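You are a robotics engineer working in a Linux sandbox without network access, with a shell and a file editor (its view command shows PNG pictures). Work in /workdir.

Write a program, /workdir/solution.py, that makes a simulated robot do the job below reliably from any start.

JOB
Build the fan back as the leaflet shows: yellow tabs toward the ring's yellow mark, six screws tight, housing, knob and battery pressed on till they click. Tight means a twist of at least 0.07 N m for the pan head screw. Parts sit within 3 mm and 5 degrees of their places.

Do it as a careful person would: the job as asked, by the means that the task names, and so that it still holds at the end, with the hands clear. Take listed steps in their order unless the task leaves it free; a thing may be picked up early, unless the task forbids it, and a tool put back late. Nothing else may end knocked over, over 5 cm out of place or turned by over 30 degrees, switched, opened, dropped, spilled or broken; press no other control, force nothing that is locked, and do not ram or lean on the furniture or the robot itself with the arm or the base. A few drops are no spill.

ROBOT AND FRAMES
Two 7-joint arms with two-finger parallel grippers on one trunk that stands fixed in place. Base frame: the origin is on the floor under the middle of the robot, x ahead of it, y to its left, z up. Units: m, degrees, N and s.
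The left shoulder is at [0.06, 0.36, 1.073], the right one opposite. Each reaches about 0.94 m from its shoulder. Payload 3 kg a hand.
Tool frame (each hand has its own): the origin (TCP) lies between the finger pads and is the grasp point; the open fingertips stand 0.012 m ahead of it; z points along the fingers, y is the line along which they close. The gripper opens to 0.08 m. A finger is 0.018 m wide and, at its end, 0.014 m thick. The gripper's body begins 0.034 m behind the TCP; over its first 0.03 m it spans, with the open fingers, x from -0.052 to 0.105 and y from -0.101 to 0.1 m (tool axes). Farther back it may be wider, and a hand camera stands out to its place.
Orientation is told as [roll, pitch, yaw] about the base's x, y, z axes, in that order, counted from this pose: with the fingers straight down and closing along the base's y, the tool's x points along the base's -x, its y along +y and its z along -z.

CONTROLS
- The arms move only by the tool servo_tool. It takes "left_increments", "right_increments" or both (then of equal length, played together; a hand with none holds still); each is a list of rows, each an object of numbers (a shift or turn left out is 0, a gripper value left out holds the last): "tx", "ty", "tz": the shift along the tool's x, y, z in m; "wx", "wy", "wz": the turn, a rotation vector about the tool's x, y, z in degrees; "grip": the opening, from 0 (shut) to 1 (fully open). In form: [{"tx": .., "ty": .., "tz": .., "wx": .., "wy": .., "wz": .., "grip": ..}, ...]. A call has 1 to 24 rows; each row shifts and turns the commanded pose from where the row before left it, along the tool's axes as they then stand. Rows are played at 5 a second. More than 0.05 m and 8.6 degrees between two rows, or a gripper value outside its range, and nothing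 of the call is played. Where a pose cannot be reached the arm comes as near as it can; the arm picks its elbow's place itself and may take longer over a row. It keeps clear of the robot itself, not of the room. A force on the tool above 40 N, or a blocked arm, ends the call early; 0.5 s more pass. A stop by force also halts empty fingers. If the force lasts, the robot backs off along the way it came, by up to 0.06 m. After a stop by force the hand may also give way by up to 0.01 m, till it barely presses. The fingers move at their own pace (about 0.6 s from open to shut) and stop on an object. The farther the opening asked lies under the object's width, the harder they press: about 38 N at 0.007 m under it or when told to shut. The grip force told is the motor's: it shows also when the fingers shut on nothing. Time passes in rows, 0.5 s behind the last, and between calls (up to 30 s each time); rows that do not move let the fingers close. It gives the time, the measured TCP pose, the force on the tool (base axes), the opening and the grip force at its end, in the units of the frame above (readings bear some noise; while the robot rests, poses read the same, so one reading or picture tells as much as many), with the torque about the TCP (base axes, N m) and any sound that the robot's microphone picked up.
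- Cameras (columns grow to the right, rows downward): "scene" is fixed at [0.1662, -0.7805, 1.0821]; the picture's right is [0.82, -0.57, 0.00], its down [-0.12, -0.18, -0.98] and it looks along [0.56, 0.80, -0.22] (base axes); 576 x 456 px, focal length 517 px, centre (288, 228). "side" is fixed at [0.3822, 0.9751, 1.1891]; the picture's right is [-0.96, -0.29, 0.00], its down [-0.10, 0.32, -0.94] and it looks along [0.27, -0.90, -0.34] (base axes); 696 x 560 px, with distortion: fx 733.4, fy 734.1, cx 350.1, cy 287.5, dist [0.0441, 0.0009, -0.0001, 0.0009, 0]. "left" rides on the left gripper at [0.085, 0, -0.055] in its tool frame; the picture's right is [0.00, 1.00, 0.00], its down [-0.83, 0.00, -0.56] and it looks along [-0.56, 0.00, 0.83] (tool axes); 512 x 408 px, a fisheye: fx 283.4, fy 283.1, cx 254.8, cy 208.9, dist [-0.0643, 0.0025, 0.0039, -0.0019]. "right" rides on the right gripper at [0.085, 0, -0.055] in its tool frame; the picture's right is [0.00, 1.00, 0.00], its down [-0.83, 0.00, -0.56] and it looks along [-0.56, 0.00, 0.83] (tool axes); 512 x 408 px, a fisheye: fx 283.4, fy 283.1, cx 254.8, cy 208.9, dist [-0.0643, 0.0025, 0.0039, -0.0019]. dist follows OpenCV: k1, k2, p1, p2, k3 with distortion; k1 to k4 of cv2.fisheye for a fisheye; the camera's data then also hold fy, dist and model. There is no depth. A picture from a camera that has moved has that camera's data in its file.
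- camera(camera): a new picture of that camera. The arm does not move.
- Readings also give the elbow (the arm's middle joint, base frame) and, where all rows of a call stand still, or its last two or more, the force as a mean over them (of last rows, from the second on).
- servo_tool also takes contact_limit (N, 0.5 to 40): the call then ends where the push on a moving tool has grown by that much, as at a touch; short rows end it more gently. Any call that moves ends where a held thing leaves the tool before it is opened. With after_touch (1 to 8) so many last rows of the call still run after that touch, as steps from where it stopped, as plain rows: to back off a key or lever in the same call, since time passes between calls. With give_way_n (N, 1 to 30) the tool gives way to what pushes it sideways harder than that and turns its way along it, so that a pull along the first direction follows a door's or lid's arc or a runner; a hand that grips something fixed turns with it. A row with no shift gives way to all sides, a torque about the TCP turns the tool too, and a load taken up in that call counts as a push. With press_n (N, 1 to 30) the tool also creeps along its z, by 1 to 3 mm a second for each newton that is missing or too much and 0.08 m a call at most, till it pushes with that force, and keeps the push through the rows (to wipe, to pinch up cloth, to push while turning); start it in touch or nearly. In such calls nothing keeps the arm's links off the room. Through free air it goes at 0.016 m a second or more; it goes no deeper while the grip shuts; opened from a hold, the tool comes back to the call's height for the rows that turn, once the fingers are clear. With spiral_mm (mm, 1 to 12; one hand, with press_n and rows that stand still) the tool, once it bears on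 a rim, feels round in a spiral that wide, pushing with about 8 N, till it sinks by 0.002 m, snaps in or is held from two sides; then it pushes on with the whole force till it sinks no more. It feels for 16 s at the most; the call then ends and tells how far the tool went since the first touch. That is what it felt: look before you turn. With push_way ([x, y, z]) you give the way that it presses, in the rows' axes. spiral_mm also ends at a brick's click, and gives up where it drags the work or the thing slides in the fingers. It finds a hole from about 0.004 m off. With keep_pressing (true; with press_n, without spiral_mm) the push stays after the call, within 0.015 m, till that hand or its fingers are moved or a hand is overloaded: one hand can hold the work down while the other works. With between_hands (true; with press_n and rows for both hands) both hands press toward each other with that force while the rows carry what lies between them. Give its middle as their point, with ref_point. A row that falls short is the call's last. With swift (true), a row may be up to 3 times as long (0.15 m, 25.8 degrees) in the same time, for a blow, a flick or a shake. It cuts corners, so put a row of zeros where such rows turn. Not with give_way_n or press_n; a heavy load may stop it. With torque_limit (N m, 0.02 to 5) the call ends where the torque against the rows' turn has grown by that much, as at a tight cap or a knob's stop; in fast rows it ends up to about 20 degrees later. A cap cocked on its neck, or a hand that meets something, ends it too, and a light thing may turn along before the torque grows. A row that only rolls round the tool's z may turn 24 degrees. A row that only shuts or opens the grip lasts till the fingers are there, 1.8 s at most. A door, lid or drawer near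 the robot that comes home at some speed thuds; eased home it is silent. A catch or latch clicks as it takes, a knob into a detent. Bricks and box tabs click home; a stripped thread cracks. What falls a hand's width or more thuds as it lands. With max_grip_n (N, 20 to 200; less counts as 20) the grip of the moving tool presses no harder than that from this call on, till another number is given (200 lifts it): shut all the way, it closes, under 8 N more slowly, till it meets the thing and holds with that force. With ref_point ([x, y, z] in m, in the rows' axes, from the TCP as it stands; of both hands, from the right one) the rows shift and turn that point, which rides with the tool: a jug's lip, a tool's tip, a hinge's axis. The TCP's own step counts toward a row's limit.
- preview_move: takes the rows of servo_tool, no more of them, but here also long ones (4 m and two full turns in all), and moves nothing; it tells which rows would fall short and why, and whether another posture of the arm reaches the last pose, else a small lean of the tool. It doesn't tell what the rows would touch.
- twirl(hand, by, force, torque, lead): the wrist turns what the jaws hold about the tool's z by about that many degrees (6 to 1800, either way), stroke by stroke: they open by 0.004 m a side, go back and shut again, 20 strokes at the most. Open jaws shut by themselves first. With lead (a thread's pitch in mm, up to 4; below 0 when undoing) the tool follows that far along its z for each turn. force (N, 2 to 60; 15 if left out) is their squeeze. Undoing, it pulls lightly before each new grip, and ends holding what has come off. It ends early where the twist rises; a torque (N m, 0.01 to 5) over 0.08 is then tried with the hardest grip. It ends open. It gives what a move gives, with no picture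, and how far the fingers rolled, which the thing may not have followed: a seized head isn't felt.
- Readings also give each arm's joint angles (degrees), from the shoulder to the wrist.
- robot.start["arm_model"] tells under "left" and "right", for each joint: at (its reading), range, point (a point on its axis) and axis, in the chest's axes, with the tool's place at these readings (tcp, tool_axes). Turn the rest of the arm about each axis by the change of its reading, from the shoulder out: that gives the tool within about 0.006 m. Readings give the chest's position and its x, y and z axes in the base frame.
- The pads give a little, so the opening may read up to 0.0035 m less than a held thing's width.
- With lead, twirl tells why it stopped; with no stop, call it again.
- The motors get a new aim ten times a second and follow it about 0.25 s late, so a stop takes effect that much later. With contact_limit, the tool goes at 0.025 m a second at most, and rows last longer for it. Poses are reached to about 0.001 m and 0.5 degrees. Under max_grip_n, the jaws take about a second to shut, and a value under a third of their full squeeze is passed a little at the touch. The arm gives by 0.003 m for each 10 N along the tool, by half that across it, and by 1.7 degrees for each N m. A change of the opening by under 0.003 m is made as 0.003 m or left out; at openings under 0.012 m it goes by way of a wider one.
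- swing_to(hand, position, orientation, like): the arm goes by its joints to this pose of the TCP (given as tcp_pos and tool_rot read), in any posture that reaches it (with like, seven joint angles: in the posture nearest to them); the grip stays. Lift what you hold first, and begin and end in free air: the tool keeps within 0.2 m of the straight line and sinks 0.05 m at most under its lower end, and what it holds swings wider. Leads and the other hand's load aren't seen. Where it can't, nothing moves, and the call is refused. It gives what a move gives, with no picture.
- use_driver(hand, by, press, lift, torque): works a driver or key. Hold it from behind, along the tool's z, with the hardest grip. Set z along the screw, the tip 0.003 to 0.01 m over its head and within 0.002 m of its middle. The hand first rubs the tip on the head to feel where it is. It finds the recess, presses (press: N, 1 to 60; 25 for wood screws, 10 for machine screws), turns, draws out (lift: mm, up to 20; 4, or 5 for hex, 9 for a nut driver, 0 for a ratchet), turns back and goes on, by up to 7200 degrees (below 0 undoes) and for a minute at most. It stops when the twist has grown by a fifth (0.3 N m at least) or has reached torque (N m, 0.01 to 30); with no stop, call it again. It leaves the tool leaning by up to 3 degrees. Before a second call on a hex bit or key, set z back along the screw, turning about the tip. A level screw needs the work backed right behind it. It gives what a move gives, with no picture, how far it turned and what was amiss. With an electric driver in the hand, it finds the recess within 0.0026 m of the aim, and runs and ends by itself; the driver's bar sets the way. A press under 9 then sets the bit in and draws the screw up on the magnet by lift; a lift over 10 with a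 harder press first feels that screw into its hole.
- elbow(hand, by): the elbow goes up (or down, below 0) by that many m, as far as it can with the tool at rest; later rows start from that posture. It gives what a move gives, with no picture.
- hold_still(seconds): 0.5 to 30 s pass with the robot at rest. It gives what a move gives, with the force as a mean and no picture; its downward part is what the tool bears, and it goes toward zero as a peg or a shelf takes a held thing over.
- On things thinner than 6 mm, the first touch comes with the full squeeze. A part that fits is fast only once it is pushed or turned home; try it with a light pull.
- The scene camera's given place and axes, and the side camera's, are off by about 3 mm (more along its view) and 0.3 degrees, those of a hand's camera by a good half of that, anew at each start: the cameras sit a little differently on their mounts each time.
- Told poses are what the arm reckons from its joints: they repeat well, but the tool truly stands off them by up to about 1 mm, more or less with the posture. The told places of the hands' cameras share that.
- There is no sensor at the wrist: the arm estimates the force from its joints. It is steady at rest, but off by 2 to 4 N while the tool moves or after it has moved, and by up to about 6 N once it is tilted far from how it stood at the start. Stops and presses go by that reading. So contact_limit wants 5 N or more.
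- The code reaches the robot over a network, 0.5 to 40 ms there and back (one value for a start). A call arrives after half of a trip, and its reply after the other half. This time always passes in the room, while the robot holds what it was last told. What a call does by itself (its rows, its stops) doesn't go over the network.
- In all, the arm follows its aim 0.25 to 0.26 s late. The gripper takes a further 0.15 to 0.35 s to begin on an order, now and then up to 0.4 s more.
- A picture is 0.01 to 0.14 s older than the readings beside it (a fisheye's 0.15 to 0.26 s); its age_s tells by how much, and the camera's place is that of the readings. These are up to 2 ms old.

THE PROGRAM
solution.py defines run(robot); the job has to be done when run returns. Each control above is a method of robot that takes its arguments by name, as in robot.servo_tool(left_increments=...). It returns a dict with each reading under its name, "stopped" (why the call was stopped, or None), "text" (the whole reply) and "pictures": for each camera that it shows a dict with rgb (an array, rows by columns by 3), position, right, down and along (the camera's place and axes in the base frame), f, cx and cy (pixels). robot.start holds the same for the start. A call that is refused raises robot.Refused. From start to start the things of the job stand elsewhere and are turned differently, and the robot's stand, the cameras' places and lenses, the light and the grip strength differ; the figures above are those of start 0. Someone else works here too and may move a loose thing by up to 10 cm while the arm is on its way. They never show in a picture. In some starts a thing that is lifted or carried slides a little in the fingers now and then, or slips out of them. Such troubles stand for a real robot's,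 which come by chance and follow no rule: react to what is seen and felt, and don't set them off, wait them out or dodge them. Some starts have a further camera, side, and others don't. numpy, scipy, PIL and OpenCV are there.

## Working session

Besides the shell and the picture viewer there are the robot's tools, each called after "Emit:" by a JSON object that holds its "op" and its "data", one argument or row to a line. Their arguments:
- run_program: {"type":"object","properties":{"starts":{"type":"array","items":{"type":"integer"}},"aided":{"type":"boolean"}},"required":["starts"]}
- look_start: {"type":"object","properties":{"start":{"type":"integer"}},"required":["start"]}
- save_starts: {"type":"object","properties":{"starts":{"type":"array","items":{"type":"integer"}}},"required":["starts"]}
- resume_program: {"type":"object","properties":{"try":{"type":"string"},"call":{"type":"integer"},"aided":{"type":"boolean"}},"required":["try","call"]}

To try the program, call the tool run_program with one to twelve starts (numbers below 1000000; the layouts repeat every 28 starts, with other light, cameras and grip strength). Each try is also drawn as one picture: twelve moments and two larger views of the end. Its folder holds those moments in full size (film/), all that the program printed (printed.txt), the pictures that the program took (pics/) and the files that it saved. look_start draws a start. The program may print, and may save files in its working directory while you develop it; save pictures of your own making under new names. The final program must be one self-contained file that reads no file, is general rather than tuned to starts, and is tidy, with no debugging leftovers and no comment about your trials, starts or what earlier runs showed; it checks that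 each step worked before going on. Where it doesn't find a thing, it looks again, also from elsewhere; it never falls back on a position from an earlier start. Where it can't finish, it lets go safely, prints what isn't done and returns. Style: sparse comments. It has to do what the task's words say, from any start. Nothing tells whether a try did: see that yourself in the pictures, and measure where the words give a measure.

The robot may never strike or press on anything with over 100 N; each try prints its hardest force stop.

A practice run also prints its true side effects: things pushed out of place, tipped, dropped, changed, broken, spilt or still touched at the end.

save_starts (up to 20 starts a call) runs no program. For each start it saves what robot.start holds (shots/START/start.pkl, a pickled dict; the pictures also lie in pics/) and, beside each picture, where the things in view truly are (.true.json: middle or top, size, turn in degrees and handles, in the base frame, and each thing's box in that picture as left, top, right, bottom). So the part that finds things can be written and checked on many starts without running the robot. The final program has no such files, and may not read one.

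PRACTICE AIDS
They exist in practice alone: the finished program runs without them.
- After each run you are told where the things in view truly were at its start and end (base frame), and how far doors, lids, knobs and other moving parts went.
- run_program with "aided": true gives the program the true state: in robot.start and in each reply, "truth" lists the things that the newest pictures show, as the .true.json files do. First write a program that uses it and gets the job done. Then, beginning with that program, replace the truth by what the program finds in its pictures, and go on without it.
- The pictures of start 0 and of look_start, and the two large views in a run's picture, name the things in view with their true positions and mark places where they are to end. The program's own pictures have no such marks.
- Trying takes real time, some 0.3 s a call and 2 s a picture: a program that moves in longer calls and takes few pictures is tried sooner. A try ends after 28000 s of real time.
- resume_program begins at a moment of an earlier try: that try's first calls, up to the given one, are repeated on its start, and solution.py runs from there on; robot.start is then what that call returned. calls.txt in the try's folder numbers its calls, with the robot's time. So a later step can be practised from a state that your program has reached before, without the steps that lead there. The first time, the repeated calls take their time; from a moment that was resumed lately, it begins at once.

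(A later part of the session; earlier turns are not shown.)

Emit:
{"op": "run_program", "data": {
  "starts": [252,253,254,255,256,257,259,262,263,265,270,274]
}}

```text
start 252: the program ran to its end; ended at 4840 s after 3478 calls; force stops 1, the hardest at 40 N; side effects: none; picture: runs/050_start252/film.png
truly, at the start (base frame, m): domed wire guard middle [0.808, 0.41, 0.787], turned -180.0 degrees; short carry handle middle [0.865, -0.113, 0.773], turned -21.0 degrees; pan head screw middle [0.567, 0.01, 0.754], turned 154.0 degrees; pan head screw middle [0.632, -0.154, 0.754], turned 29.0 degrees; pan head screw middle [0.638, -0.192, 0.754], turned 96.0 degrees; pan head screw middle [0.788, -0.244, 0.753], turned 118.0 degrees; pan head screw middle [0.737, -0.242, 0.754], turned -119.0 degrees; pan head screw middle [0.696, -0.225, 0.754], turned 43.0 degrees; control housing middle [0.779, -0.342, 0.766], turned -62.0 degrees; ribbed speed knob middle [0.639, -0.291, 0.758], turned 11.0 degrees; small battery middle [0.666, -0.363, 0.772], turned 30.0 degrees; rim ring middle [0.755, 0.1, 0.778], turned -90.0 degrees; electric cross screwdriver middle [0.879, -0.233, 0.909], turned -90.0 degrees
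truly, at the end (base frame, m): domed wire guard middle [0.756, 0.099, 0.822], turned 50.0 degrees; short carry handle middle [0.704, 0.038, 0.878], turned 50.0 degrees; pan head screw middle [0.886, 0.111, 0.788], turned 97.0 degrees; pan head screw middle [0.542, -0.127, 0.753], turned -101.0 degrees; pan head screw middle [0.627, 0.087, 0.788], turned -77.0 degrees; pan head screw middle [0.768, -0.031, 0.788], turned -93.0 degrees; pan head screw middle [0.745, 0.228, 0.788], turned -18.0 degrees; pan head screw middle [0.747, 0.016, 0.857], turned -149.0 degrees; control housing middle [0.779, -0.342, 0.766], turned -62.0 degrees; ribbed speed knob middle [0.639, -0.291, 0.758], turned 11.0 degrees; small battery middle [0.666, -0.363, 0.772], turned 30.0 degrees
truly, parts that move: way bar (green end pushed in: it drives in; red: o slides from -5 (shut) to 5 (open) mm: 5 at the start, 5 to 5 on the way, 5 at the end; electric cross screwdriver shaft turns from 0 (shut) to 360 (open) degrees: -0 at the start, -10191.6 to -0 on the way, -10191.6 at the end
stand_screw_ahead: the grasp on the screw failed
stand_screw_ahead: stopped (left hand): the held thing left the tool; the commanded pose is now the measured one
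stand_screw_ahead: the grasp on the screw failed
stand_screw_ahead: the grasp on the screw failed
stand_screw_ahead: the grasp on the screw failed
stand_screw_ahead: the grasp on the screw failed
stand_screw_ahead: the grasp on the screw failed
stand_screw_ahead: the grasp on the screw failed
stand_screw_ahead: stopped (left hand): the held thing left the tool; the commanded pose is now the measured one
stand_screw_ahead: the grasp on the screw failed
stand_screw_ahead: the screw is not where it should be
seat_screw: a screw is not to be seen
seat_screw: there is no way for the right arm
seat_screw: a screw is not to be seen
seat_screw: a screw is not to be seen
seat_screw: a screw is not to be seen
seat_screw: a screw is not to be seen
seat_screw: a screw is not to be seen
seat_screw: no grasp suits the driver
Stopped: seat_screw keeps failing. Not done: housing, knob, battery, 2 of the screws.

start 253: the program ran to its end; ended at 1735 s after 1256 calls; force stops 0; side effects: none; picture: runs/050_start253/film.png
truly, at the start (base frame, m): domed wire guard middle [0.782, 0.404, 0.787], turned 130.0 degrees; short carry handle middle [0.896, -0.17, 0.773], turned -131.0 degrees; pan head screw middle [0.559, 0.002, 0.754], turned 110.0 degrees; pan head screw middle [0.638, -0.126, 0.753], turned 176.0 degrees; pan head screw middle [0.578, -0.135, 0.754], turned -165.0 degrees; pan head screw middle [0.621, -0.404, 0.754], turned 77.0 degrees; pan head screw middle [0.584, -0.227, 0.753], turned 1.0 degrees; control housing middle [0.788, -0.344, 0.766], turned 57.0 degrees; ribbed speed knob middle [0.797, -0.216, 0.758], turned 2.0 degrees; small battery middle [0.619, -0.311, 0.772], turned 118.0 degrees; rim ring middle [0.755, 0.05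, 0.778], turned -90.0 degrees; electric cross screwdriver middle [0.879, -0.283, 0.909], turned -90.0 degrees; way bar (green end pushed in: it drives in; red: o middle [0.874, -0.283, 0.858], slid to 0.005 (shut -0.005, open 0.005); cross screwdriver middle [0.88, -0.366, 0.851], turned -90.0 degrees
truly, at the end (base frame, m): domed wire guard middle [0.757, 0.049, 0.822], turned -90.0 degrees; short carry handle middle [0.748, 0.153, 0.881], turned 92.0 degrees; pan head screw middle [0.849, 0.141, 0.788], turned -32.0 degrees; pan head screw middle [0.803, 0.119, 0.853], turned 61.0 degrees; pan head screw middle [0.665, -0.043, 0.788], turned -121.0 degrees; pan head screw middle [0.665, 0.141, 0.788], turned -116.0 degrees; pan head screw middle [0.849, -0.043, 0.788], turned 72.0 degrees; pan head screw middle [0.711, 0.12, 0.853], turned -4.0 degrees; control housing middle [0.757, 0.036, 0.86], turned -91.0 degrees; ribbed speed knob middle [0.757, 0.073, 0.876], turned 149.0 degrees; small battery middle [0.757, 0.015, 0.889], turned -91.0 degrees
truly, parts that move: way bar (green end pushed in: it drives in; red: o slides from -5 (shut) to 5 (open) mm: 5 at the start, 5 to 5 on the way, 5 at the end; electric cross screwdriver shaft turns from 0 (shut) to 360 (open) degrees: -0 at the start, -14608.9 to -0 on the way, -14608.9 at the end
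mount: the handle is not where it should be

start 254: the program ran to its end; ended at 1625 s after 1182 calls; force stops 0; side effects: none; picture: runs/050_start254/film.png
truly, at the start (base frame, m): domed wire guard middle [0.604, 0.462, 0.787], turned -51.0 degrees; short carry handle middle [0.706, -0.098, 0.773], turned -94.0 degrees; pan head screw middle [0.637, -0.151, 0.753], turned -16.0 degrees; pan head screw middle [0.403, -0.112, 0.754], turned 26.0 degrees; pan head screw middle [0.788, -0.059, 0.754], turned 135.0 degrees; pan head screw middle [0.456, -0.176, 0.754], turned -32.0 degrees; pan head screw middle [0.657, -0.34, 0.754], turned 94.0 degrees; pan head screw middle [0.624, -0.212, 0.753], turned -116.0 degrees; control housing middle [0.593, -0.279, 0.766], turned -171.0 degrees; ribbed speed knob middle [0.487, -0.099, 0.758], turned -105.0 degrees; small battery middle [0.456, -0.263, 0.772], turned -66.0 degrees; electric cross screwdriver middle [0.729, -0.233, 0.909], turned -90.0 degrees; cross screwdriver middle [0.73, -0.316, 0.851], turned -90.0 degrees; way bar (green end pushed in: it drives in; red: o middle [0.724, -0.233, 0.858], slid to 0.005 (shut -0.005, open 0.005); electric cross screwdriver shaft middle [0.73, -0.233, 0.805], turned to -0.0 degrees (shut 0.0, open 360.0); rim ring middle [0.605, 0.1, 0.778], turned -90.0 degrees
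truly, at the end (base frame, m): domed wire guard middle [0.606, 0.1, 0.822], turned -90.0 degrees; short carry handle middle [0.607, 0.181, 0.878], turned -90.0 degrees; pan head screw middle [0.698, 0.192, 0.788], turned 98.0 degrees; pan head screw middle [0.652, 0.17, 0.853], turned -34.0 degrees; pan head screw middle [0.514, 0.008, 0.788], turned 42.0 degrees; control housing middle [0.606, 0.087, 0.86], turned -90.0 degrees; ribbed speed knob middle [0.606, 0.124, 0.876], turned -77.0 degrees; small battery middle [0.606, 0.066, 0.889], turned -90.0 degrees
truly, parts that move: way bar (green end pushed in: it drives in; red: o slides from -5 (shut) to 5 (open) mm: 5 at the start, 5 to 5 on the way, 5 at the end; electric cross screwdriver shaft turns from 0 (shut) to 360 (open) degrees: -0 at the start, -15092.9 to -0 on the way, -15092.9 at the end
stand_screw_ahead: the screw is not where it should be
mount: stopped in row 2 (right hand): the held thing left the tool; the commanded pose is now the measured one

start 255: the program ran to its end; ended at 1424 s after 1066 calls; force stops 0; side effects: none; picture: runs/050_start255/film.png
truly, at the start (base frame, m): domed wire guard middle [0.728, 0.337, 0.787], turned 124.0 degrees; short carry handle middle [0.914, -0.194, 0.773], turned -102.0 degrees; pan head screw middle [0.568, -0.013, 0.754], turned -5.0 degrees; pan head screw middle [0.618, -0.322, 0.754], turned -131.0 degrees; pan head screw middle [0.62, -0.4, 0.754], turned -151.0 degrees; pan head screw middle [0.77, -0.46, 0.753], turned 110.0 degrees; pan head screw middle [0.709, -0.332, 0.754], turned 62.0 degrees; pan head screw middle [0.557, -0.242, 0.754], turned 12.0 degrees; control housing middle [0.775, -0.345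, 0.766], turned -80.0 degrees; ribbed speed knob middle [0.628, -0.181, 0.758], turned -46.0 degrees; small battery middle [0.633, -0.25, 0.772], turned -87.0 degrees; electric cross screwdriver middle [0.879, -0.333, 0.909], turned -90.0 degrees; cross screwdriver middle [0.88, -0.416, 0.851], turned -90.0 degrees; way bar (green end pushed in: it drives in; red: o middle [0.874, -0.333, 0.858], slid to 0.005 (shut -0.005, open 0.005)
truly, at the end (base frame, m): domed wire guard middle [0.757, -0.001, 0.822], turned -90.0 degrees; short carry handle middle [0.758, 0.08, 0.878], turned -90.0 degrees; pan head screw middle [0.849, 0.091, 0.788], turned 34.0 degrees; pan head screw middle [0.665, 0.091, 0.788], turned -100.0 degrees; pan head screw middle [0.849, -0.093, 0.788], turned 35.0 degrees; pan head screw middle [0.711, 0.069, 0.853], turned 168.0 degrees; pan head screw middle [0.665, -0.093, 0.788], turned -101.0 degrees; pan head screw middle [0.803, 0.069, 0.853], turned 87.0 degrees; control housing middle [0.757, -0.014, 0.86], turned -89.0 degrees; ribbed speed knob middle [0.756, 0.023, 0.876], turned 155.0 degrees; small battery middle [0.757, -0.035, 0.889], turned -89.0 degrees
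truly, parts that move: way bar (green end pushed in: it drives in; red: o slides from -5 (shut) to 5 (open) mm: 5 at the start, 5 to 5 on the way, 5 at the end; electric cross screwdriver shaft turns from 0 (shut) to 360 (open) degrees: -0 at the start, -15272.9 to -0 on the way, -15272.9 at the end

start 256: the program ran to its end; ended at 1810 s after 1332 calls; force stops 0; side effects: none; picture: runs/050_start256/film.png
truly, at the start (base frame, m): domed wire guard middle [0.804, 0.403, 0.787], turned -17.0 degrees; short carry handle middle [0.899, -0.116, 0.773], turned 41.0 degrees; pan head screw middle [0.642, -0.148, 0.753], turned -179.0 degrees; pan head screw middle [0.692, -0.151, 0.754], turned -155.0 degrees; pan head screw middle [0.789, -0.385, 0.753], turned 131.0 degrees; pan head screw middle [0.71, -0.292, 0.753], turned 81.0 degrees; pan head screw middle [0.656, -0.068, 0.753], turned 173.0 degrees; pan head screw middle [0.829, -0.411, 0.754], turned -89.0 degrees; control housing middle [0.812, -0.283, 0.766], turned -85.0 degrees; ribbed speed knob middle [0.635, -0.288, 0.758], turned -5.0 degrees; small battery middle [0.699, -0.224, 0.772], turned -21.0 degrees; rim ring middle [0.805, 0.1, 0.778], turned -90.0 degrees; electric cross screwdriver middle [0.929, -0.233, 0.909], turned -90.0 degrees; cross screwdriver middle [0.93, -0.316, 0.851], turned -90.0 degrees
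truly, at the end (base frame, m): domed wire guard middle [0.804, 0.1, 0.822], turned -90.0 degrees; short carry handle middle [0.805, 0.181, 0.878], turned -90.0 degrees; pan head screw middle [0.712, 0.192, 0.788], turned 154.0 degrees; pan head screw middle [0.896, 0.192, 0.788], turned 15.0 degrees; pan head screw middle [0.85, 0.171, 0.853], turned 152.0 degrees; pan head screw middle [0.712, 0.008, 0.788], turned -108.0 degrees; pan head screw middle [0.758, 0.17, 0.853], turned 60.0 degrees; control housing middle [0.805, 0.087, 0.86], turned -90.0 degrees; ribbed speed knob middle [0.804, 0.124, 0.876], turned -160.0 degrees; small battery middle [0.805, 0.066, 0.889], turned -90.0 degrees
truly, parts that move: way bar (green end pushed in: it drives in; red: o slides from -5 (shut) to 5 (open) mm: 5 at the start, 5 to 5 on the way, 5 at the end; electric cross screwdriver shaft turns from 0 (shut) to 360 (open) degrees: -0 at the start, -15252.7 to -0 on the way, -15252.7 at the end

start 257: the program ran to its end; ended at 1527 s after 1155 calls; force stops 0; side effects: none; picture: runs/050_start257/film.png
truly, at the start (base frame, m): domed wire guard middle [0.585, 0.438, 0.787], turned -5.0 degrees; short carry handle middle [0.777, -0.109, 0.773], turned 94.0 degrees; pan head screw middle [0.648, -0.078, 0.754], turned 155.0 degrees; pan head screw middle [0.476, -0.127, 0.754], turned 88.0 degrees; pan head screw middle [0.803, -0.031, 0.754], turned 179.0 degrees; pan head screw middle [0.484, -0.225, 0.753], turned -101.0 degrees; pan head screw middle [0.637, -0.116, 0.754], turned 42.0 degrees; pan head screw middle [0.404, -0.137, 0.754], turned -2.0 degrees; control housing middle [0.622, -0.256, 0.766], turned -53.0 degrees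; ribbed speed knob middle [0.48, -0.08, 0.758], turned -40.0 degrees; small battery middle [0.467, -0.322, 0.772], turned 112.0 degrees; rim ring middle [0.605, 0.1, 0.778], turned -90.0 degrees; electric cross screwdriver middle [0.729, -0.233, 0.909], turned -90.0 degrees; cross screwdriver middle [0.73, -0.316, 0.851], turned -90.0 degrees; way bar (green end pushed in: it drives in; red: o middle [0.724, -0.233, 0.858], slid to 0.005 (shut -0.005, open 0.005); electric cross screwdriver shaft middle [0.73, -0.233, 0.805], turned to -0.0 degrees (shut 0.0, open 360.0)
truly, at the end (base frame, m): domed wire guard middle [0.606, 0.099, 0.822], turned -90.0 degrees; short carry handle middle [0.607, 0.18, 0.878], turned -91.0 degrees; pan head screw middle [0.698, 0.191, 0.788], turned 134.0 degrees; pan head screw middle [0.698, 0.007, 0.788], turned 10.0 degrees; pan head screw middle [0.515, 0.191, 0.788], turned 109.0 degrees; pan head screw middle [0.514, 0.007, 0.788], turned 20.0 degrees; pan head screw middle [0.561, 0.169, 0.853], turned 14.0 degrees; pan head screw middle [0.653, 0.169, 0.853], turned -134.0 degrees; control housing middle [0.607, 0.086, 0.86], turned -90.0 degrees; ribbed speed knob middle [0.606, 0.123, 0.876], turned -17.0 degrees; small battery middle [0.607, 0.065, 0.889], turned -90.0 degrees
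truly, parts that move: way bar (green end pushed in: it drives in; red: o slides from -5 (shut) to 5 (open) mm: 5 at the start, 5 to 5 on the way, 5 at the end; electric cross screwdriver shaft turns from 0 (shut) to 360 (open) degrees: -0 at the start, -15208.5 to -0 on the way, -15208.5 at the end
stand_screw_ahead: stopped (right hand): the held thing left the tool; the commanded pose is now the measured one

start 259: the program ran to its end; ended at 2098 s after 1485 calls; force stops 0; side effects: none; picture: runs/050_start259/film.png
truly, at the start (base frame, m): domed wire guard middle [0.781, 0.436, 0.787], turned 113.0 degrees; short carry handle middle [0.905, -0.11, 0.773], turned -105.0 degrees; pan head screw middle [0.606, -0.133, 0.754], turned -161.0 degrees; pan head screw middle [0.657, -0.244, 0.754], turned 77.0 degrees; pan head screw middle [0.651, -0.192, 0.754], turned -147.0 degrees; pan head screw middle [0.697, -0.13, 0.754], turned -110.0 degrees; pan head screw middle [0.614, 0.032, 0.753], turned -158.0 degrees; pan head screw middle [0.828, -0.314, 0.754], turned -95.0 degrees; control housing middle [0.737, -0.242, 0.766], turned 178.0 degrees; ribbed speed knob middle [0.642, -0.092, 0.758], turned 35.0 degrees; small battery middle [0.734, -0.343, 0.772], turned -119.0 degrees; electric cross screwdriver middle [0.929, -0.233, 0.909], turned -90.0 degrees; cross screwdriver middle [0.93, -0.316, 0.851], turned -90.0 degrees; rim ring middle [0.805, 0.1, 0.778], turned -90.0 degrees; way bar (green end pushed in: it drives in; red: o middle [0.924, -0.233, 0.858], slid to 0.005 (shut -0.005, open 0.005); electric cross screwdriver shaft middle [0.93, -0.233, 0.805], turned to -0.0 degrees (shut 0.0, open 360.0)
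truly, at the end (base frame, m): domed wire guard middle [0.804, 0.099, 0.822], turned -90.0 degrees; short carry handle middle [0.804, 0.18, 0.878], turned -90.0 degrees; pan head screw middle [0.849, 0.17, 0.853], turned 147.0 degrees; pan head screw middle [0.712, 0.191, 0.788], turned 162.0 degrees; pan head screw middle [0.757, 0.169, 0.853], turned 33.0 degrees; pan head screw middle [0.896, 0.008, 0.788], turned -7.0 degrees; pan head screw middle [0.895, 0.192, 0.788], turned 23.0 degrees; control housing middle [0.803, 0.086, 0.86], turned -90.0 degrees; ribbed speed knob middle [0.804, 0.123, 0.876], turned -80.0 degrees; small battery middle [0.803, 0.065, 0.889], turned -90.0 degrees
truly, parts that move: way bar (green end pushed in: it drives in; red: o slides from -5 (shut) to 5 (open) mm: 5 at the start, 5 to 5 on the way, 5 at the end; electric cross screwdriver shaft turns from 0 (shut) to 360 (open) degrees: -0 at the start, -15079.9 to -0 on the way, -15079.9 at the end
mount: stopped in row 3 (left hand): the held thing left the tool; the commanded pose is now the measured one
mount: the housing slipped out

start 262: the program ran to its end; ended at 1885 s after 1304 calls; force stops 1, the hardest at 40 N; side effects: none; picture: runs/050_start262/film.png
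truly, at the start (base frame, m): domed wire guard middle [0.838, 0.415, 0.787], turned -93.0 degrees; short carry handle middle [0.868, -0.133, 0.773], turned 149.0 degrees; pan head screw middle [0.629, -0.147, 0.754], turned -7.0 degrees; pan head screw middle [0.644, -0.097, 0.754], turned 90.0 degrees; pan head screw middle [0.645, -0.216, 0.753], turned -158.0 degrees; pan head screw middle [0.835, -0.232, 0.754], turned -154.0 degrees; pan head screw middle [0.692, -0.21, 0.754], turned -131.0 degrees; pan head screw middle [0.713, -0.271, 0.754], turned -170.0 degrees; control housing middle [0.796, -0.36, 0.766], turned 167.0 degrees; ribbed speed knob middle [0.756, -0.267, 0.758], turned -104.0 degrees; small battery middle [0.696, -0.144, 0.772], turned -94.0 degrees; rim ring middle [0.805, 0.1, 0.778], turned -90.0 degrees; electric cross screwdriver middle [0.929, -0.233, 0.909], turned -90.0 degrees
truly, at the end (base frame, m): domed wire guard middle [0.807, 0.099, 0.822], turned -90.0 degrees; short carry handle middle [0.808, 0.18, 0.878], turned -90.0 degrees; pan head screw middle [0.716, 0.192, 0.788], turned -146.0 degrees; pan head screw middle [0.853, 0.169, 0.853], turned -97.0 degrees; pan head screw middle [0.761, 0.17, 0.853], turned -154.0 degrees; pan head screw middle [0.899, 0.192, 0.788], turned 13.0 degrees; pan head screw middle [0.899, 0.008, 0.788], turned 66.0 degrees; pan head screw middle [0.715, 0.008, 0.788], turned 171.0 degrees; control housing middle [0.807, 0.086, 0.86], turned -90.0 degrees; ribbed speed knob middle [0.807, 0.123, 0.876], turned 27.0 degrees; small battery middle [0.807, 0.065, 0.889], turned -90.0 degrees
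truly, parts that move: way bar (green end pushed in: it drives in; red: o slides from -5 (shut) to 5 (open) mm: 5 at the start, 5 to 5 on the way, 5 at the end; electric cross screwdriver shaft turns from 0 (shut) to 360 (open) degrees: -0 at the start, -15111.1 to -0 on the way, -15111 at the end

start 263: the program ran to its end; ended at 1531 s after 1127 calls; force stops 1, the hardest at 40 N; side effects: none; picture: runs/050_start263/film.png
truly, at the start (base frame, m): domed wire guard middle [0.689, 0.54, 0.787], turned -43.0 degrees; short carry handle middle [0.765, -0.076, 0.773], turned -93.0 degrees; pan head screw middle [0.465, -0.039, 0.754], turned 10.0 degrees; pan head screw middle [0.558, -0.13, 0.754], turned -160.0 degrees; pan head screw middle [0.55, -0.092, 0.754], turned 9.0 degrees; pan head screw middle [0.662, -0.16, 0.754], turned 174.0 degrees; pan head screw middle [0.607, -0.19, 0.754], turned 80.0 degrees; control housing middle [0.692, -0.251, 0.766], turned -98.0 degrees; ribbed speed knob middle [0.69, -0.354, 0.758], turned -128.0 degrees; small battery middle [0.514, -0.209, 0.772], turned -24.0 degrees; electric cross screwdriver middle [0.779, -0.183, 0.909], turned -90.0 degrees; cross screwdriver middle [0.78, -0.266, 0.851], turned -90.0 degrees; way bar (green end pushed in: it drives in; red: o middle [0.774, -0.183, 0.858], slid to 0.005 (shut -0.005, open 0.005); rim ring middle [0.655, 0.15, 0.778], turned -90.0 degrees; electric cross screwdriver shaft middle [0.78, -0.183, 0.805], turned to -0.0 degrees (shut 0.0, open 360.0)
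truly, at the end (base frame, m): domed wire guard middle [0.657, 0.15, 0.822], turned -90.0 degrees; short carry handle middle [0.658, 0.231, 0.878], turned -90.0 degrees; pan head screw middle [0.703, 0.22, 0.853], turned 131.0 degrees; pan head screw middle [0.565, 0.058, 0.788], turned -32.0 degrees; pan head screw middle [0.611, 0.22, 0.853], turned 121.0 degrees; pan head screw middle [0.749, 0.058, 0.788], turned 52.0 degrees; pan head screw middle [0.749, 0.242, 0.788], turned -152.0 degrees; pan head screw middle [0.565, 0.242, 0.788], turned -122.0 degrees; control housing middle [0.657, 0.137, 0.86], turned -91.0 degrees; ribbed speed knob middle [0.658, 0.174, 0.876], turned -71.0 degrees; small battery middle [0.657, 0.116, 0.889], turned -91.0 degrees
truly, parts that move: way bar (green end pushed in: it drives in; red: o slides from -5 (shut) to 5 (open) mm: 5 at the start, 5 to 5 on the way, 5 at the end; electric cross screwdriver shaft turns from 0 (shut) to 360 (open) degrees: -0 at the start, -15106.6 to -0 on the way, -15106.6 at the end
stand_screw_ahead: the grasp on the screw failed

start 265: the program ran to its end; ended at 1555 s after 1129 calls; force stops 0; side effects: none; picture: runs/050_start265/film.png
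truly, at the start (base frame, m): domed wire guard middle [0.799, 0.456, 0.787], turned -74.0 degrees; short carry handle middle [0.892, -0.088, 0.773], turned 78.0 degrees; pan head screw middle [0.605, -0.087, 0.754], turned 9.0 degrees; pan head screw middle [0.584, -0.173, 0.754], turned -95.0 degrees; pan head screw middle [0.643, -0.113, 0.754], turned -123.0 degrees; pan head screw middle [0.586, -0.254, 0.754], turned 122.0 degrees; control housing middle [0.771, -0.273, 0.766], turned -95.0 degrees; ribbed speed knob middle [0.671, -0.208, 0.758], turned -102.0 degrees; small battery middle [0.647, -0.405, 0.772], turned 100.0 degrees; rim ring middle [0.755, 0.1, 0.778], turned -90.0 degrees; cross screwdriver middle [0.88, -0.316, 0.851], turned -90.0 degrees; electric cross screwdriver middle [0.879, -0.233, 0.909], turned -90.0 degrees; way bar (green end pushed in: it drives in; red: o middle [0.874, -0.233, 0.858], slid to 0.005 (shut -0.005, open 0.005); electric cross screwdriver shaft middle [0.88, -0.233, 0.805], turned to -0.0 degrees (shut 0.0, open 360.0)
truly, at the end (base frame, m): domed wire guard middle [0.757, 0.101, 0.822], turned -90.0 degrees; short carry handle middle [0.757, 0.181, 0.878], turned -90.0 degrees; pan head screw middle [0.665, 0.008, 0.788], turned 44.0 degrees; pan head screw middle [0.803, 0.171, 0.853], turned -47.0 degrees; pan head screw middle [0.665, 0.192, 0.788], turned 175.0 degrees; pan head screw middle [0.849, 0.008, 0.788], turned 100.0 degrees; pan head screw middle [0.711, 0.171, 0.853], turned 152.0 degrees; control housing middle [0.757, 0.088, 0.86], turned -90.0 degrees; ribbed speed knob middle [0.757, 0.125, 0.876], turned -57.0 degrees; small battery middle [0.757, 0.067, 0.889], turned -89.0 degrees
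truly, parts that move: way bar (green end pushed in: it drives in; red: o slides from -5 (shut) to 5 (open) mm: 5 at the start, 5 to 5 on the way, 5 at the end; electric cross screwdriver shaft turns from 0 (shut) to 360 (open) degrees: -0 at the start, -15150.4 to -0 on the way, -15150.3 at the end

start 270: the program ran to its end; ended at 2315 s after 1653 calls; force stops 1, the hardest at 40 N; side effects: none; picture: runs/050_start270/film.png
truly, at the start (base frame, m): domed wire guard middle [0.702, 0.404, 0.787], turned 163.0 degrees; short carry handle middle [0.736, -0.223, 0.773], turned -86.0 degrees; pan head screw middle [0.504, -0.199, 0.754], turned -70.0 degrees; pan head screw middle [0.481, -0.333, 0.754], turned 48.0 degrees; pan head screw middle [0.464, -0.19, 0.754], turned -79.0 degrees; pan head screw middle [0.846, -0.166, 0.754], turned -165.0 degrees; pan head screw middle [0.508, -0.294, 0.753], turned -160.0 degrees; pan head screw middle [0.471, -0.295, 0.754], turned -125.0 degrees; control housing middle [0.66, -0.402, 0.766], turned -85.0 degrees; ribbed speed knob middle [0.856, -0.058, 0.758], turned -166.0 degrees; small battery middle [0.57, -0.388, 0.772], turned 151.0 degrees; electric cross screwdriver middle [0.779, -0.333, 0.909], turned -90.0 degrees; rim ring middle [0.655, 0.0, 0.778], turned -90.0 degrees; cross screwdriver middle [0.78, -0.416, 0.851], turned -90.0 degrees; way bar (green end pushed in: it drives in; red: o middle [0.774, -0.333, 0.858], slid to 0.005 (shut -0.005, open 0.005); electric cross screwdriver shaft middle [0.78, -0.333, 0.805], turned to -0.0 degrees (shut 0.0, open 360.0)
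truly, at the end (base frame, m): domed wire guard middle [0.655, 0.0, 0.822], turned -90.0 degrees; short carry handle middle [0.656, 0.081, 0.878], turned -90.0 degrees; pan head screw middle [0.747, -0.091, 0.788], turned -95.0 degrees; pan head screw middle [0.609, 0.071, 0.853], turned -51.0 degrees; pan head screw middle [0.747, 0.093, 0.788], turned -149.0 degrees; pan head screw middle [0.701, 0.07, 0.853], turned -16.0 degrees; control housing middle [0.655, -0.013, 0.86], turned -90.0 degrees; ribbed speed knob middle [0.655, 0.024, 0.876], turned -20.0 degrees; small battery middle [0.655, -0.034, 0.889], turned -90.0 degrees
truly, parts that move: way bar (green end pushed in: it drives in; red: o slides from -5 (shut) to 5 (open) mm: 5 at the start, 5 to 5 on the way, 5 at the end; electric cross screwdriver shaft turns from 0 (shut) to 360 (open) degrees: -0 at the start, -15096.4 to -0 on the way, -15096.4 at the end
stand_screw_ahead: stopped in row 6 (right hand): the held thing left the tool; the commanded pose is now the measured one
seat_screw: stopped (right hand): the held thing left the tool; the commanded pose is now the measured one
seat_screw: the screw is not where it should be
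seat_screw: the screw is not where it should be
seat_screw: the screw is not where it should be
mount: stopped in row 4 (right hand): the held thing left the tool; the commanded pose is now the measured one

start 274: the program ran to its end; ended at 1696 s after 1238 calls; force stops 1, the hardest at 40 N; side effects: none; picture: runs/050_start274/film.png
truly, at the start (base frame, m): domed wire guard middle [0.663, 0.342, 0.787], turned 61.0 degrees; short carry handle middle [0.81, -0.198, 0.773], turned -89.0 degrees; pan head screw middle [0.531, -0.227, 0.754], turned -140.0 degrees; pan head screw middle [0.598, -0.266, 0.753], turned 136.0 degrees; pan head screw middle [0.531, -0.42, 0.754], turned -50.0 degrees; pan head screw middle [0.751, -0.265, 0.754], turned -9.0 degrees; pan head screw middle [0.581, -0.433, 0.753], turned -149.0 degrees; pan head screw middle [0.656, -0.163, 0.759], turned -31.0 degrees; control housing middle [0.739, -0.387, 0.766], turned -105.0 degrees; ribbed speed knob middle [0.558, -0.355, 0.758], turned 77.0 degrees; small battery middle [0.644, -0.368, 0.772], turned -175.0 degrees; rim ring middle [0.705, 0.0, 0.778], turned -90.0 degrees
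truly, at the end (base frame, m): domed wire guard middle [0.706, 0.0, 0.822], turned -90.0 degrees; short carry handle middle [0.707, 0.081, 0.878], turned -90.0 degrees; pan head screw middle [0.752, 0.07, 0.853], turned 118.0 degrees; pan head screw middle [0.615, 0.092, 0.788], turned -47.0 degrees; pan head screw middle [0.614, -0.092, 0.788], turned 51.0 degrees; pan head screw middle [0.798, 0.092, 0.788], turned 157.0 degrees; pan head screw middle [0.66, 0.07, 0.853], turned -60.0 degrees; pan head screw middle [0.798, -0.092, 0.788], turned 4.0 degrees; control housing middle [0.706, -0.013, 0.86], turned -90.0 degrees; ribbed speed knob middle [0.706, 0.024, 0.876], turned 165.0 degrees; small battery middle [0.706, -0.034, 0.889], turned -90.0 degrees
truly, parts that move: way bar (green end pushed in: it drives in; red: o slides from -5 (shut) to 5 (open) mm: 5 at the start, 5 to 5 on the way, 5 at the end; electric cross screwdriver shaft turns from 0 (shut) to 360 (open) degrees: -0 at the start, -15275.3 to -0 on the way, -15275.3 at the end
stand_screw_ahead: stopped in row 1 (right hand): the force on the tool passed its limit at 40 N (the readings are from after the stop); the commanded pose is now the measured one
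```

View /workdir/runs/050_start253/film.png

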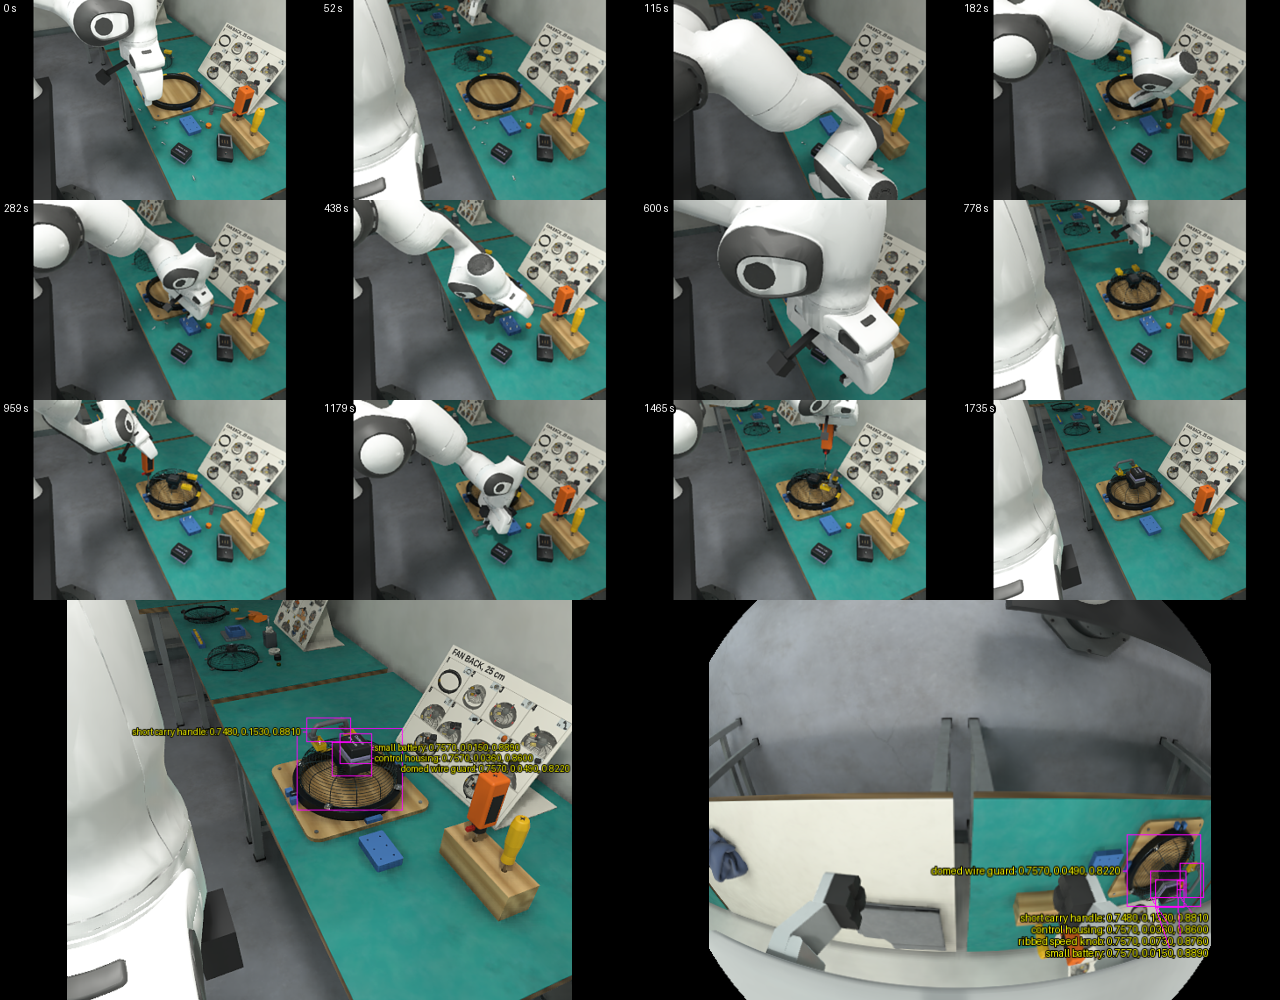

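```bash
cd /workdir; ls runs/050_start253 runs/050_start253/pics | head -20; ls runs/050_start253/pics | wc -l; head -c 1200 runs/050_start253/calls.txt; cat runs/050_start253/printed.txt; cat lib.py
```

```text
runs/050_start253:
calls.txt
film
film.png
pics
printed.txt
solution.py

runs/050_start253/pics:
000_left.json
000_left.png
000_right.json
000_right.png
000_scene.json
000_scene.png
000_side.json
000_side.png
005_left.json
005_left.png
007_left.json
220
1 1.2 s servo_tool
2 2.4 s servo_tool
3 3.5 s servo_tool
4 4.2 s servo_tool
5 4.2 s camera
6 4.9 s servo_tool
7 4.9 s camera
8 5.7 s servo_tool
9 5.7 s camera
10 6.4 s servo_tool
11 6.4 s camera
12 8.6 s swing_to
13 9.9 s swing_to
14 10.9 s swing_to
15 11.6 s servo_tool
16 11.6 s camera
17 13.8 s swing_to
18 15.3 s swing_to
19 17.6 s swing_to
20 19.9 s swing_to
21 21.4 s servo_tool
22 21.4 s camera
23 23.5 s swing_to
24 24.7 s swing_to
25 26.0 s swing_to
26 26.7 s servo_tool
27 26.7 s camera
28 33.4 s swing_to
29 35.5 s swing_to
30 36.9 s swing_to
31 38.2 s swing_to
32 40.7 s servo_tool
33 43.0 s swing_to
34 44.5 s swing_to
35 46.1 s swing_to
36 47.5 s servo_tool
37 47.5 s camera
38 49.3 s swing_to
39 50.0 s servo_tool
40 50.0 s camera
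41 51.6 s swing_to
42 53.1 s swing_to
43 54.6 s swing_to
44 55.3 s servo_tool
45 55.3 s camera
46 56.9 s swing_to
47 58.5 s swing_to
48 60.0 s swing_to
49 62.2 s swing_to
50 64.4 s swing_to
51 65.9 s servo_tool
52 65.9 s camera
53 67.5 s swing_to
54 68.3 s servo_tool
55 68.3 s camera
56 69.8 s swing_to
57 71.2 s swing_to
58 72.7 s swing_to
59 73.4 s servo_tool
60 73.4 s camera
61 74.9 s swing_to
62 75.6 s servo_tool
63 75.6 s camera
64 77.1 s swing_tmount: the handle is not where it should be
import glob, pickle, time, sys
_src = ''.join(open(f).read() for f in sorted(glob.glob('/workdir/prog/[a-y]_*.py')))
open('/workdir/v/whole.py', 'w').write(_src)
exec(compile(_src, '/workdir/v/whole.py', 'exec'))
def view_of(o, side=None, shift=np.zeros(3)):
    side = side or [k for k in o['pictures']][0]
    v = View(o['pictures'][side], o.get('opening', .08), o.get('shift', shift[side] if isinstance(shift, dict) else shift)); v.side = side
    return v
NAMES = {'control housing': 'housing', 'domed wire guard': 'guard', 'electric cross screwdriver': 'driver', 'pan head screw': 'screw', 'ribbed speed knob': 'knob', 'short carry handle': 'handle', 'small battery': 'battery', 'rim ring': 'ring'}
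def truths(P):
    d = {}
    for o in P:
        for t in o['truth']:
            if t['name'] in NAMES: d[(t['name'], tuple(t['centre']))] = t
    out = {}
    for t in d.values(): out.setdefault(NAMES[t['name']], []).append(t)
    return out
SURVEYS = sorted(glob.glob('/workdir/runs/0[12][09]_*/survey.pkl'))
def tile(ims, cols, out='/workdir/v/a.png'):
    h = max(i.shape[0] for i in ims); w = max(i.shape[1] for i in ims)
    ims = [cv2.copyMakeBorder(i, 0, h - i.shape[0], 0, w - i.shape[1], 0) for i in ims]
    while len(ims) % cols: ims.append(ims[0] * 0)
    cv2.imwrite(out, np.vstack([np.hstack(ims[i:i + cols]) for i in range(0, len(ims), cols)]))
def overlay(v, px, size=380, label='', pad=12):
    lo, hi = px.min(0) - pad, px.max(0) + pad; c = (lo + hi) / 2; s = size / (hi - lo).max()
    M = np.array([[s, 0, size / 2 - s * c[0]], [0, s, size / 2 - s * c[1]]])
    im = cv2.warpAffine((255 * (v.rgb[:, :, ::-1] / 255) ** .75).astype(np.uint8), M, (size, size), flags=cv2.INTER_CUBIC)
    for p in (px - c) * s + size / 2: cv2.circle(im, (int(p[0] * 16), int(p[1] * 16)), 10, (0, 0, 255), -1, cv2.LINE_AA, 4)
    cv2.putText(im, label, (3, 14), 0, .45, (255, 0, 255), 1)
    return im
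NOTES = []
def note(*a): NOTES.append(a)

exec(''.join(open('/workdir/prog/z_dev.py').read().split('def restore')[1].split('def note')[0].join(['def restore',''])))
def load_views(d):
    V=pickle.load(open(glob.glob(f'/workdir/runs/{d}/views.pkl')[-1],'rb'))
    for v in V:
        for p in v['pictures'].values(): p['rgb']=cv2.imdecode(p['rgb'],1)
    sh=shifts(d.split('start')[1])
    for v in V: v['shift']=sh[list(v['pictures'])[0]]
    return V
@lru_cache
def shifts(n):
    for f in sorted(glob.glob(f'/workdir/runs/*_start{n}/log.txt')):
        if open(f).read(4000).count('find ring'):
            V=pickle.load(open(f.replace('log.txt','views.pkl'),'rb'))[:4]
            for v in V:
                for p in v['pictures'].values(): p['rgb']=cv2.imdecode(p['rgb'],1)
            return {list(v['pictures'])[0]:lens_shift(view_of({**v,'shift':np.zeros(3)})) for v in V}
def load_states(d): return pickle.load(open(sorted(glob.glob(f'/workdir/runs/{d}/states.pkl'))[-1],'rb'))
def job_of(s):
    import types
    J=Job(types.SimpleNamespace(start=s['start'])); restore(J,s); return J
```

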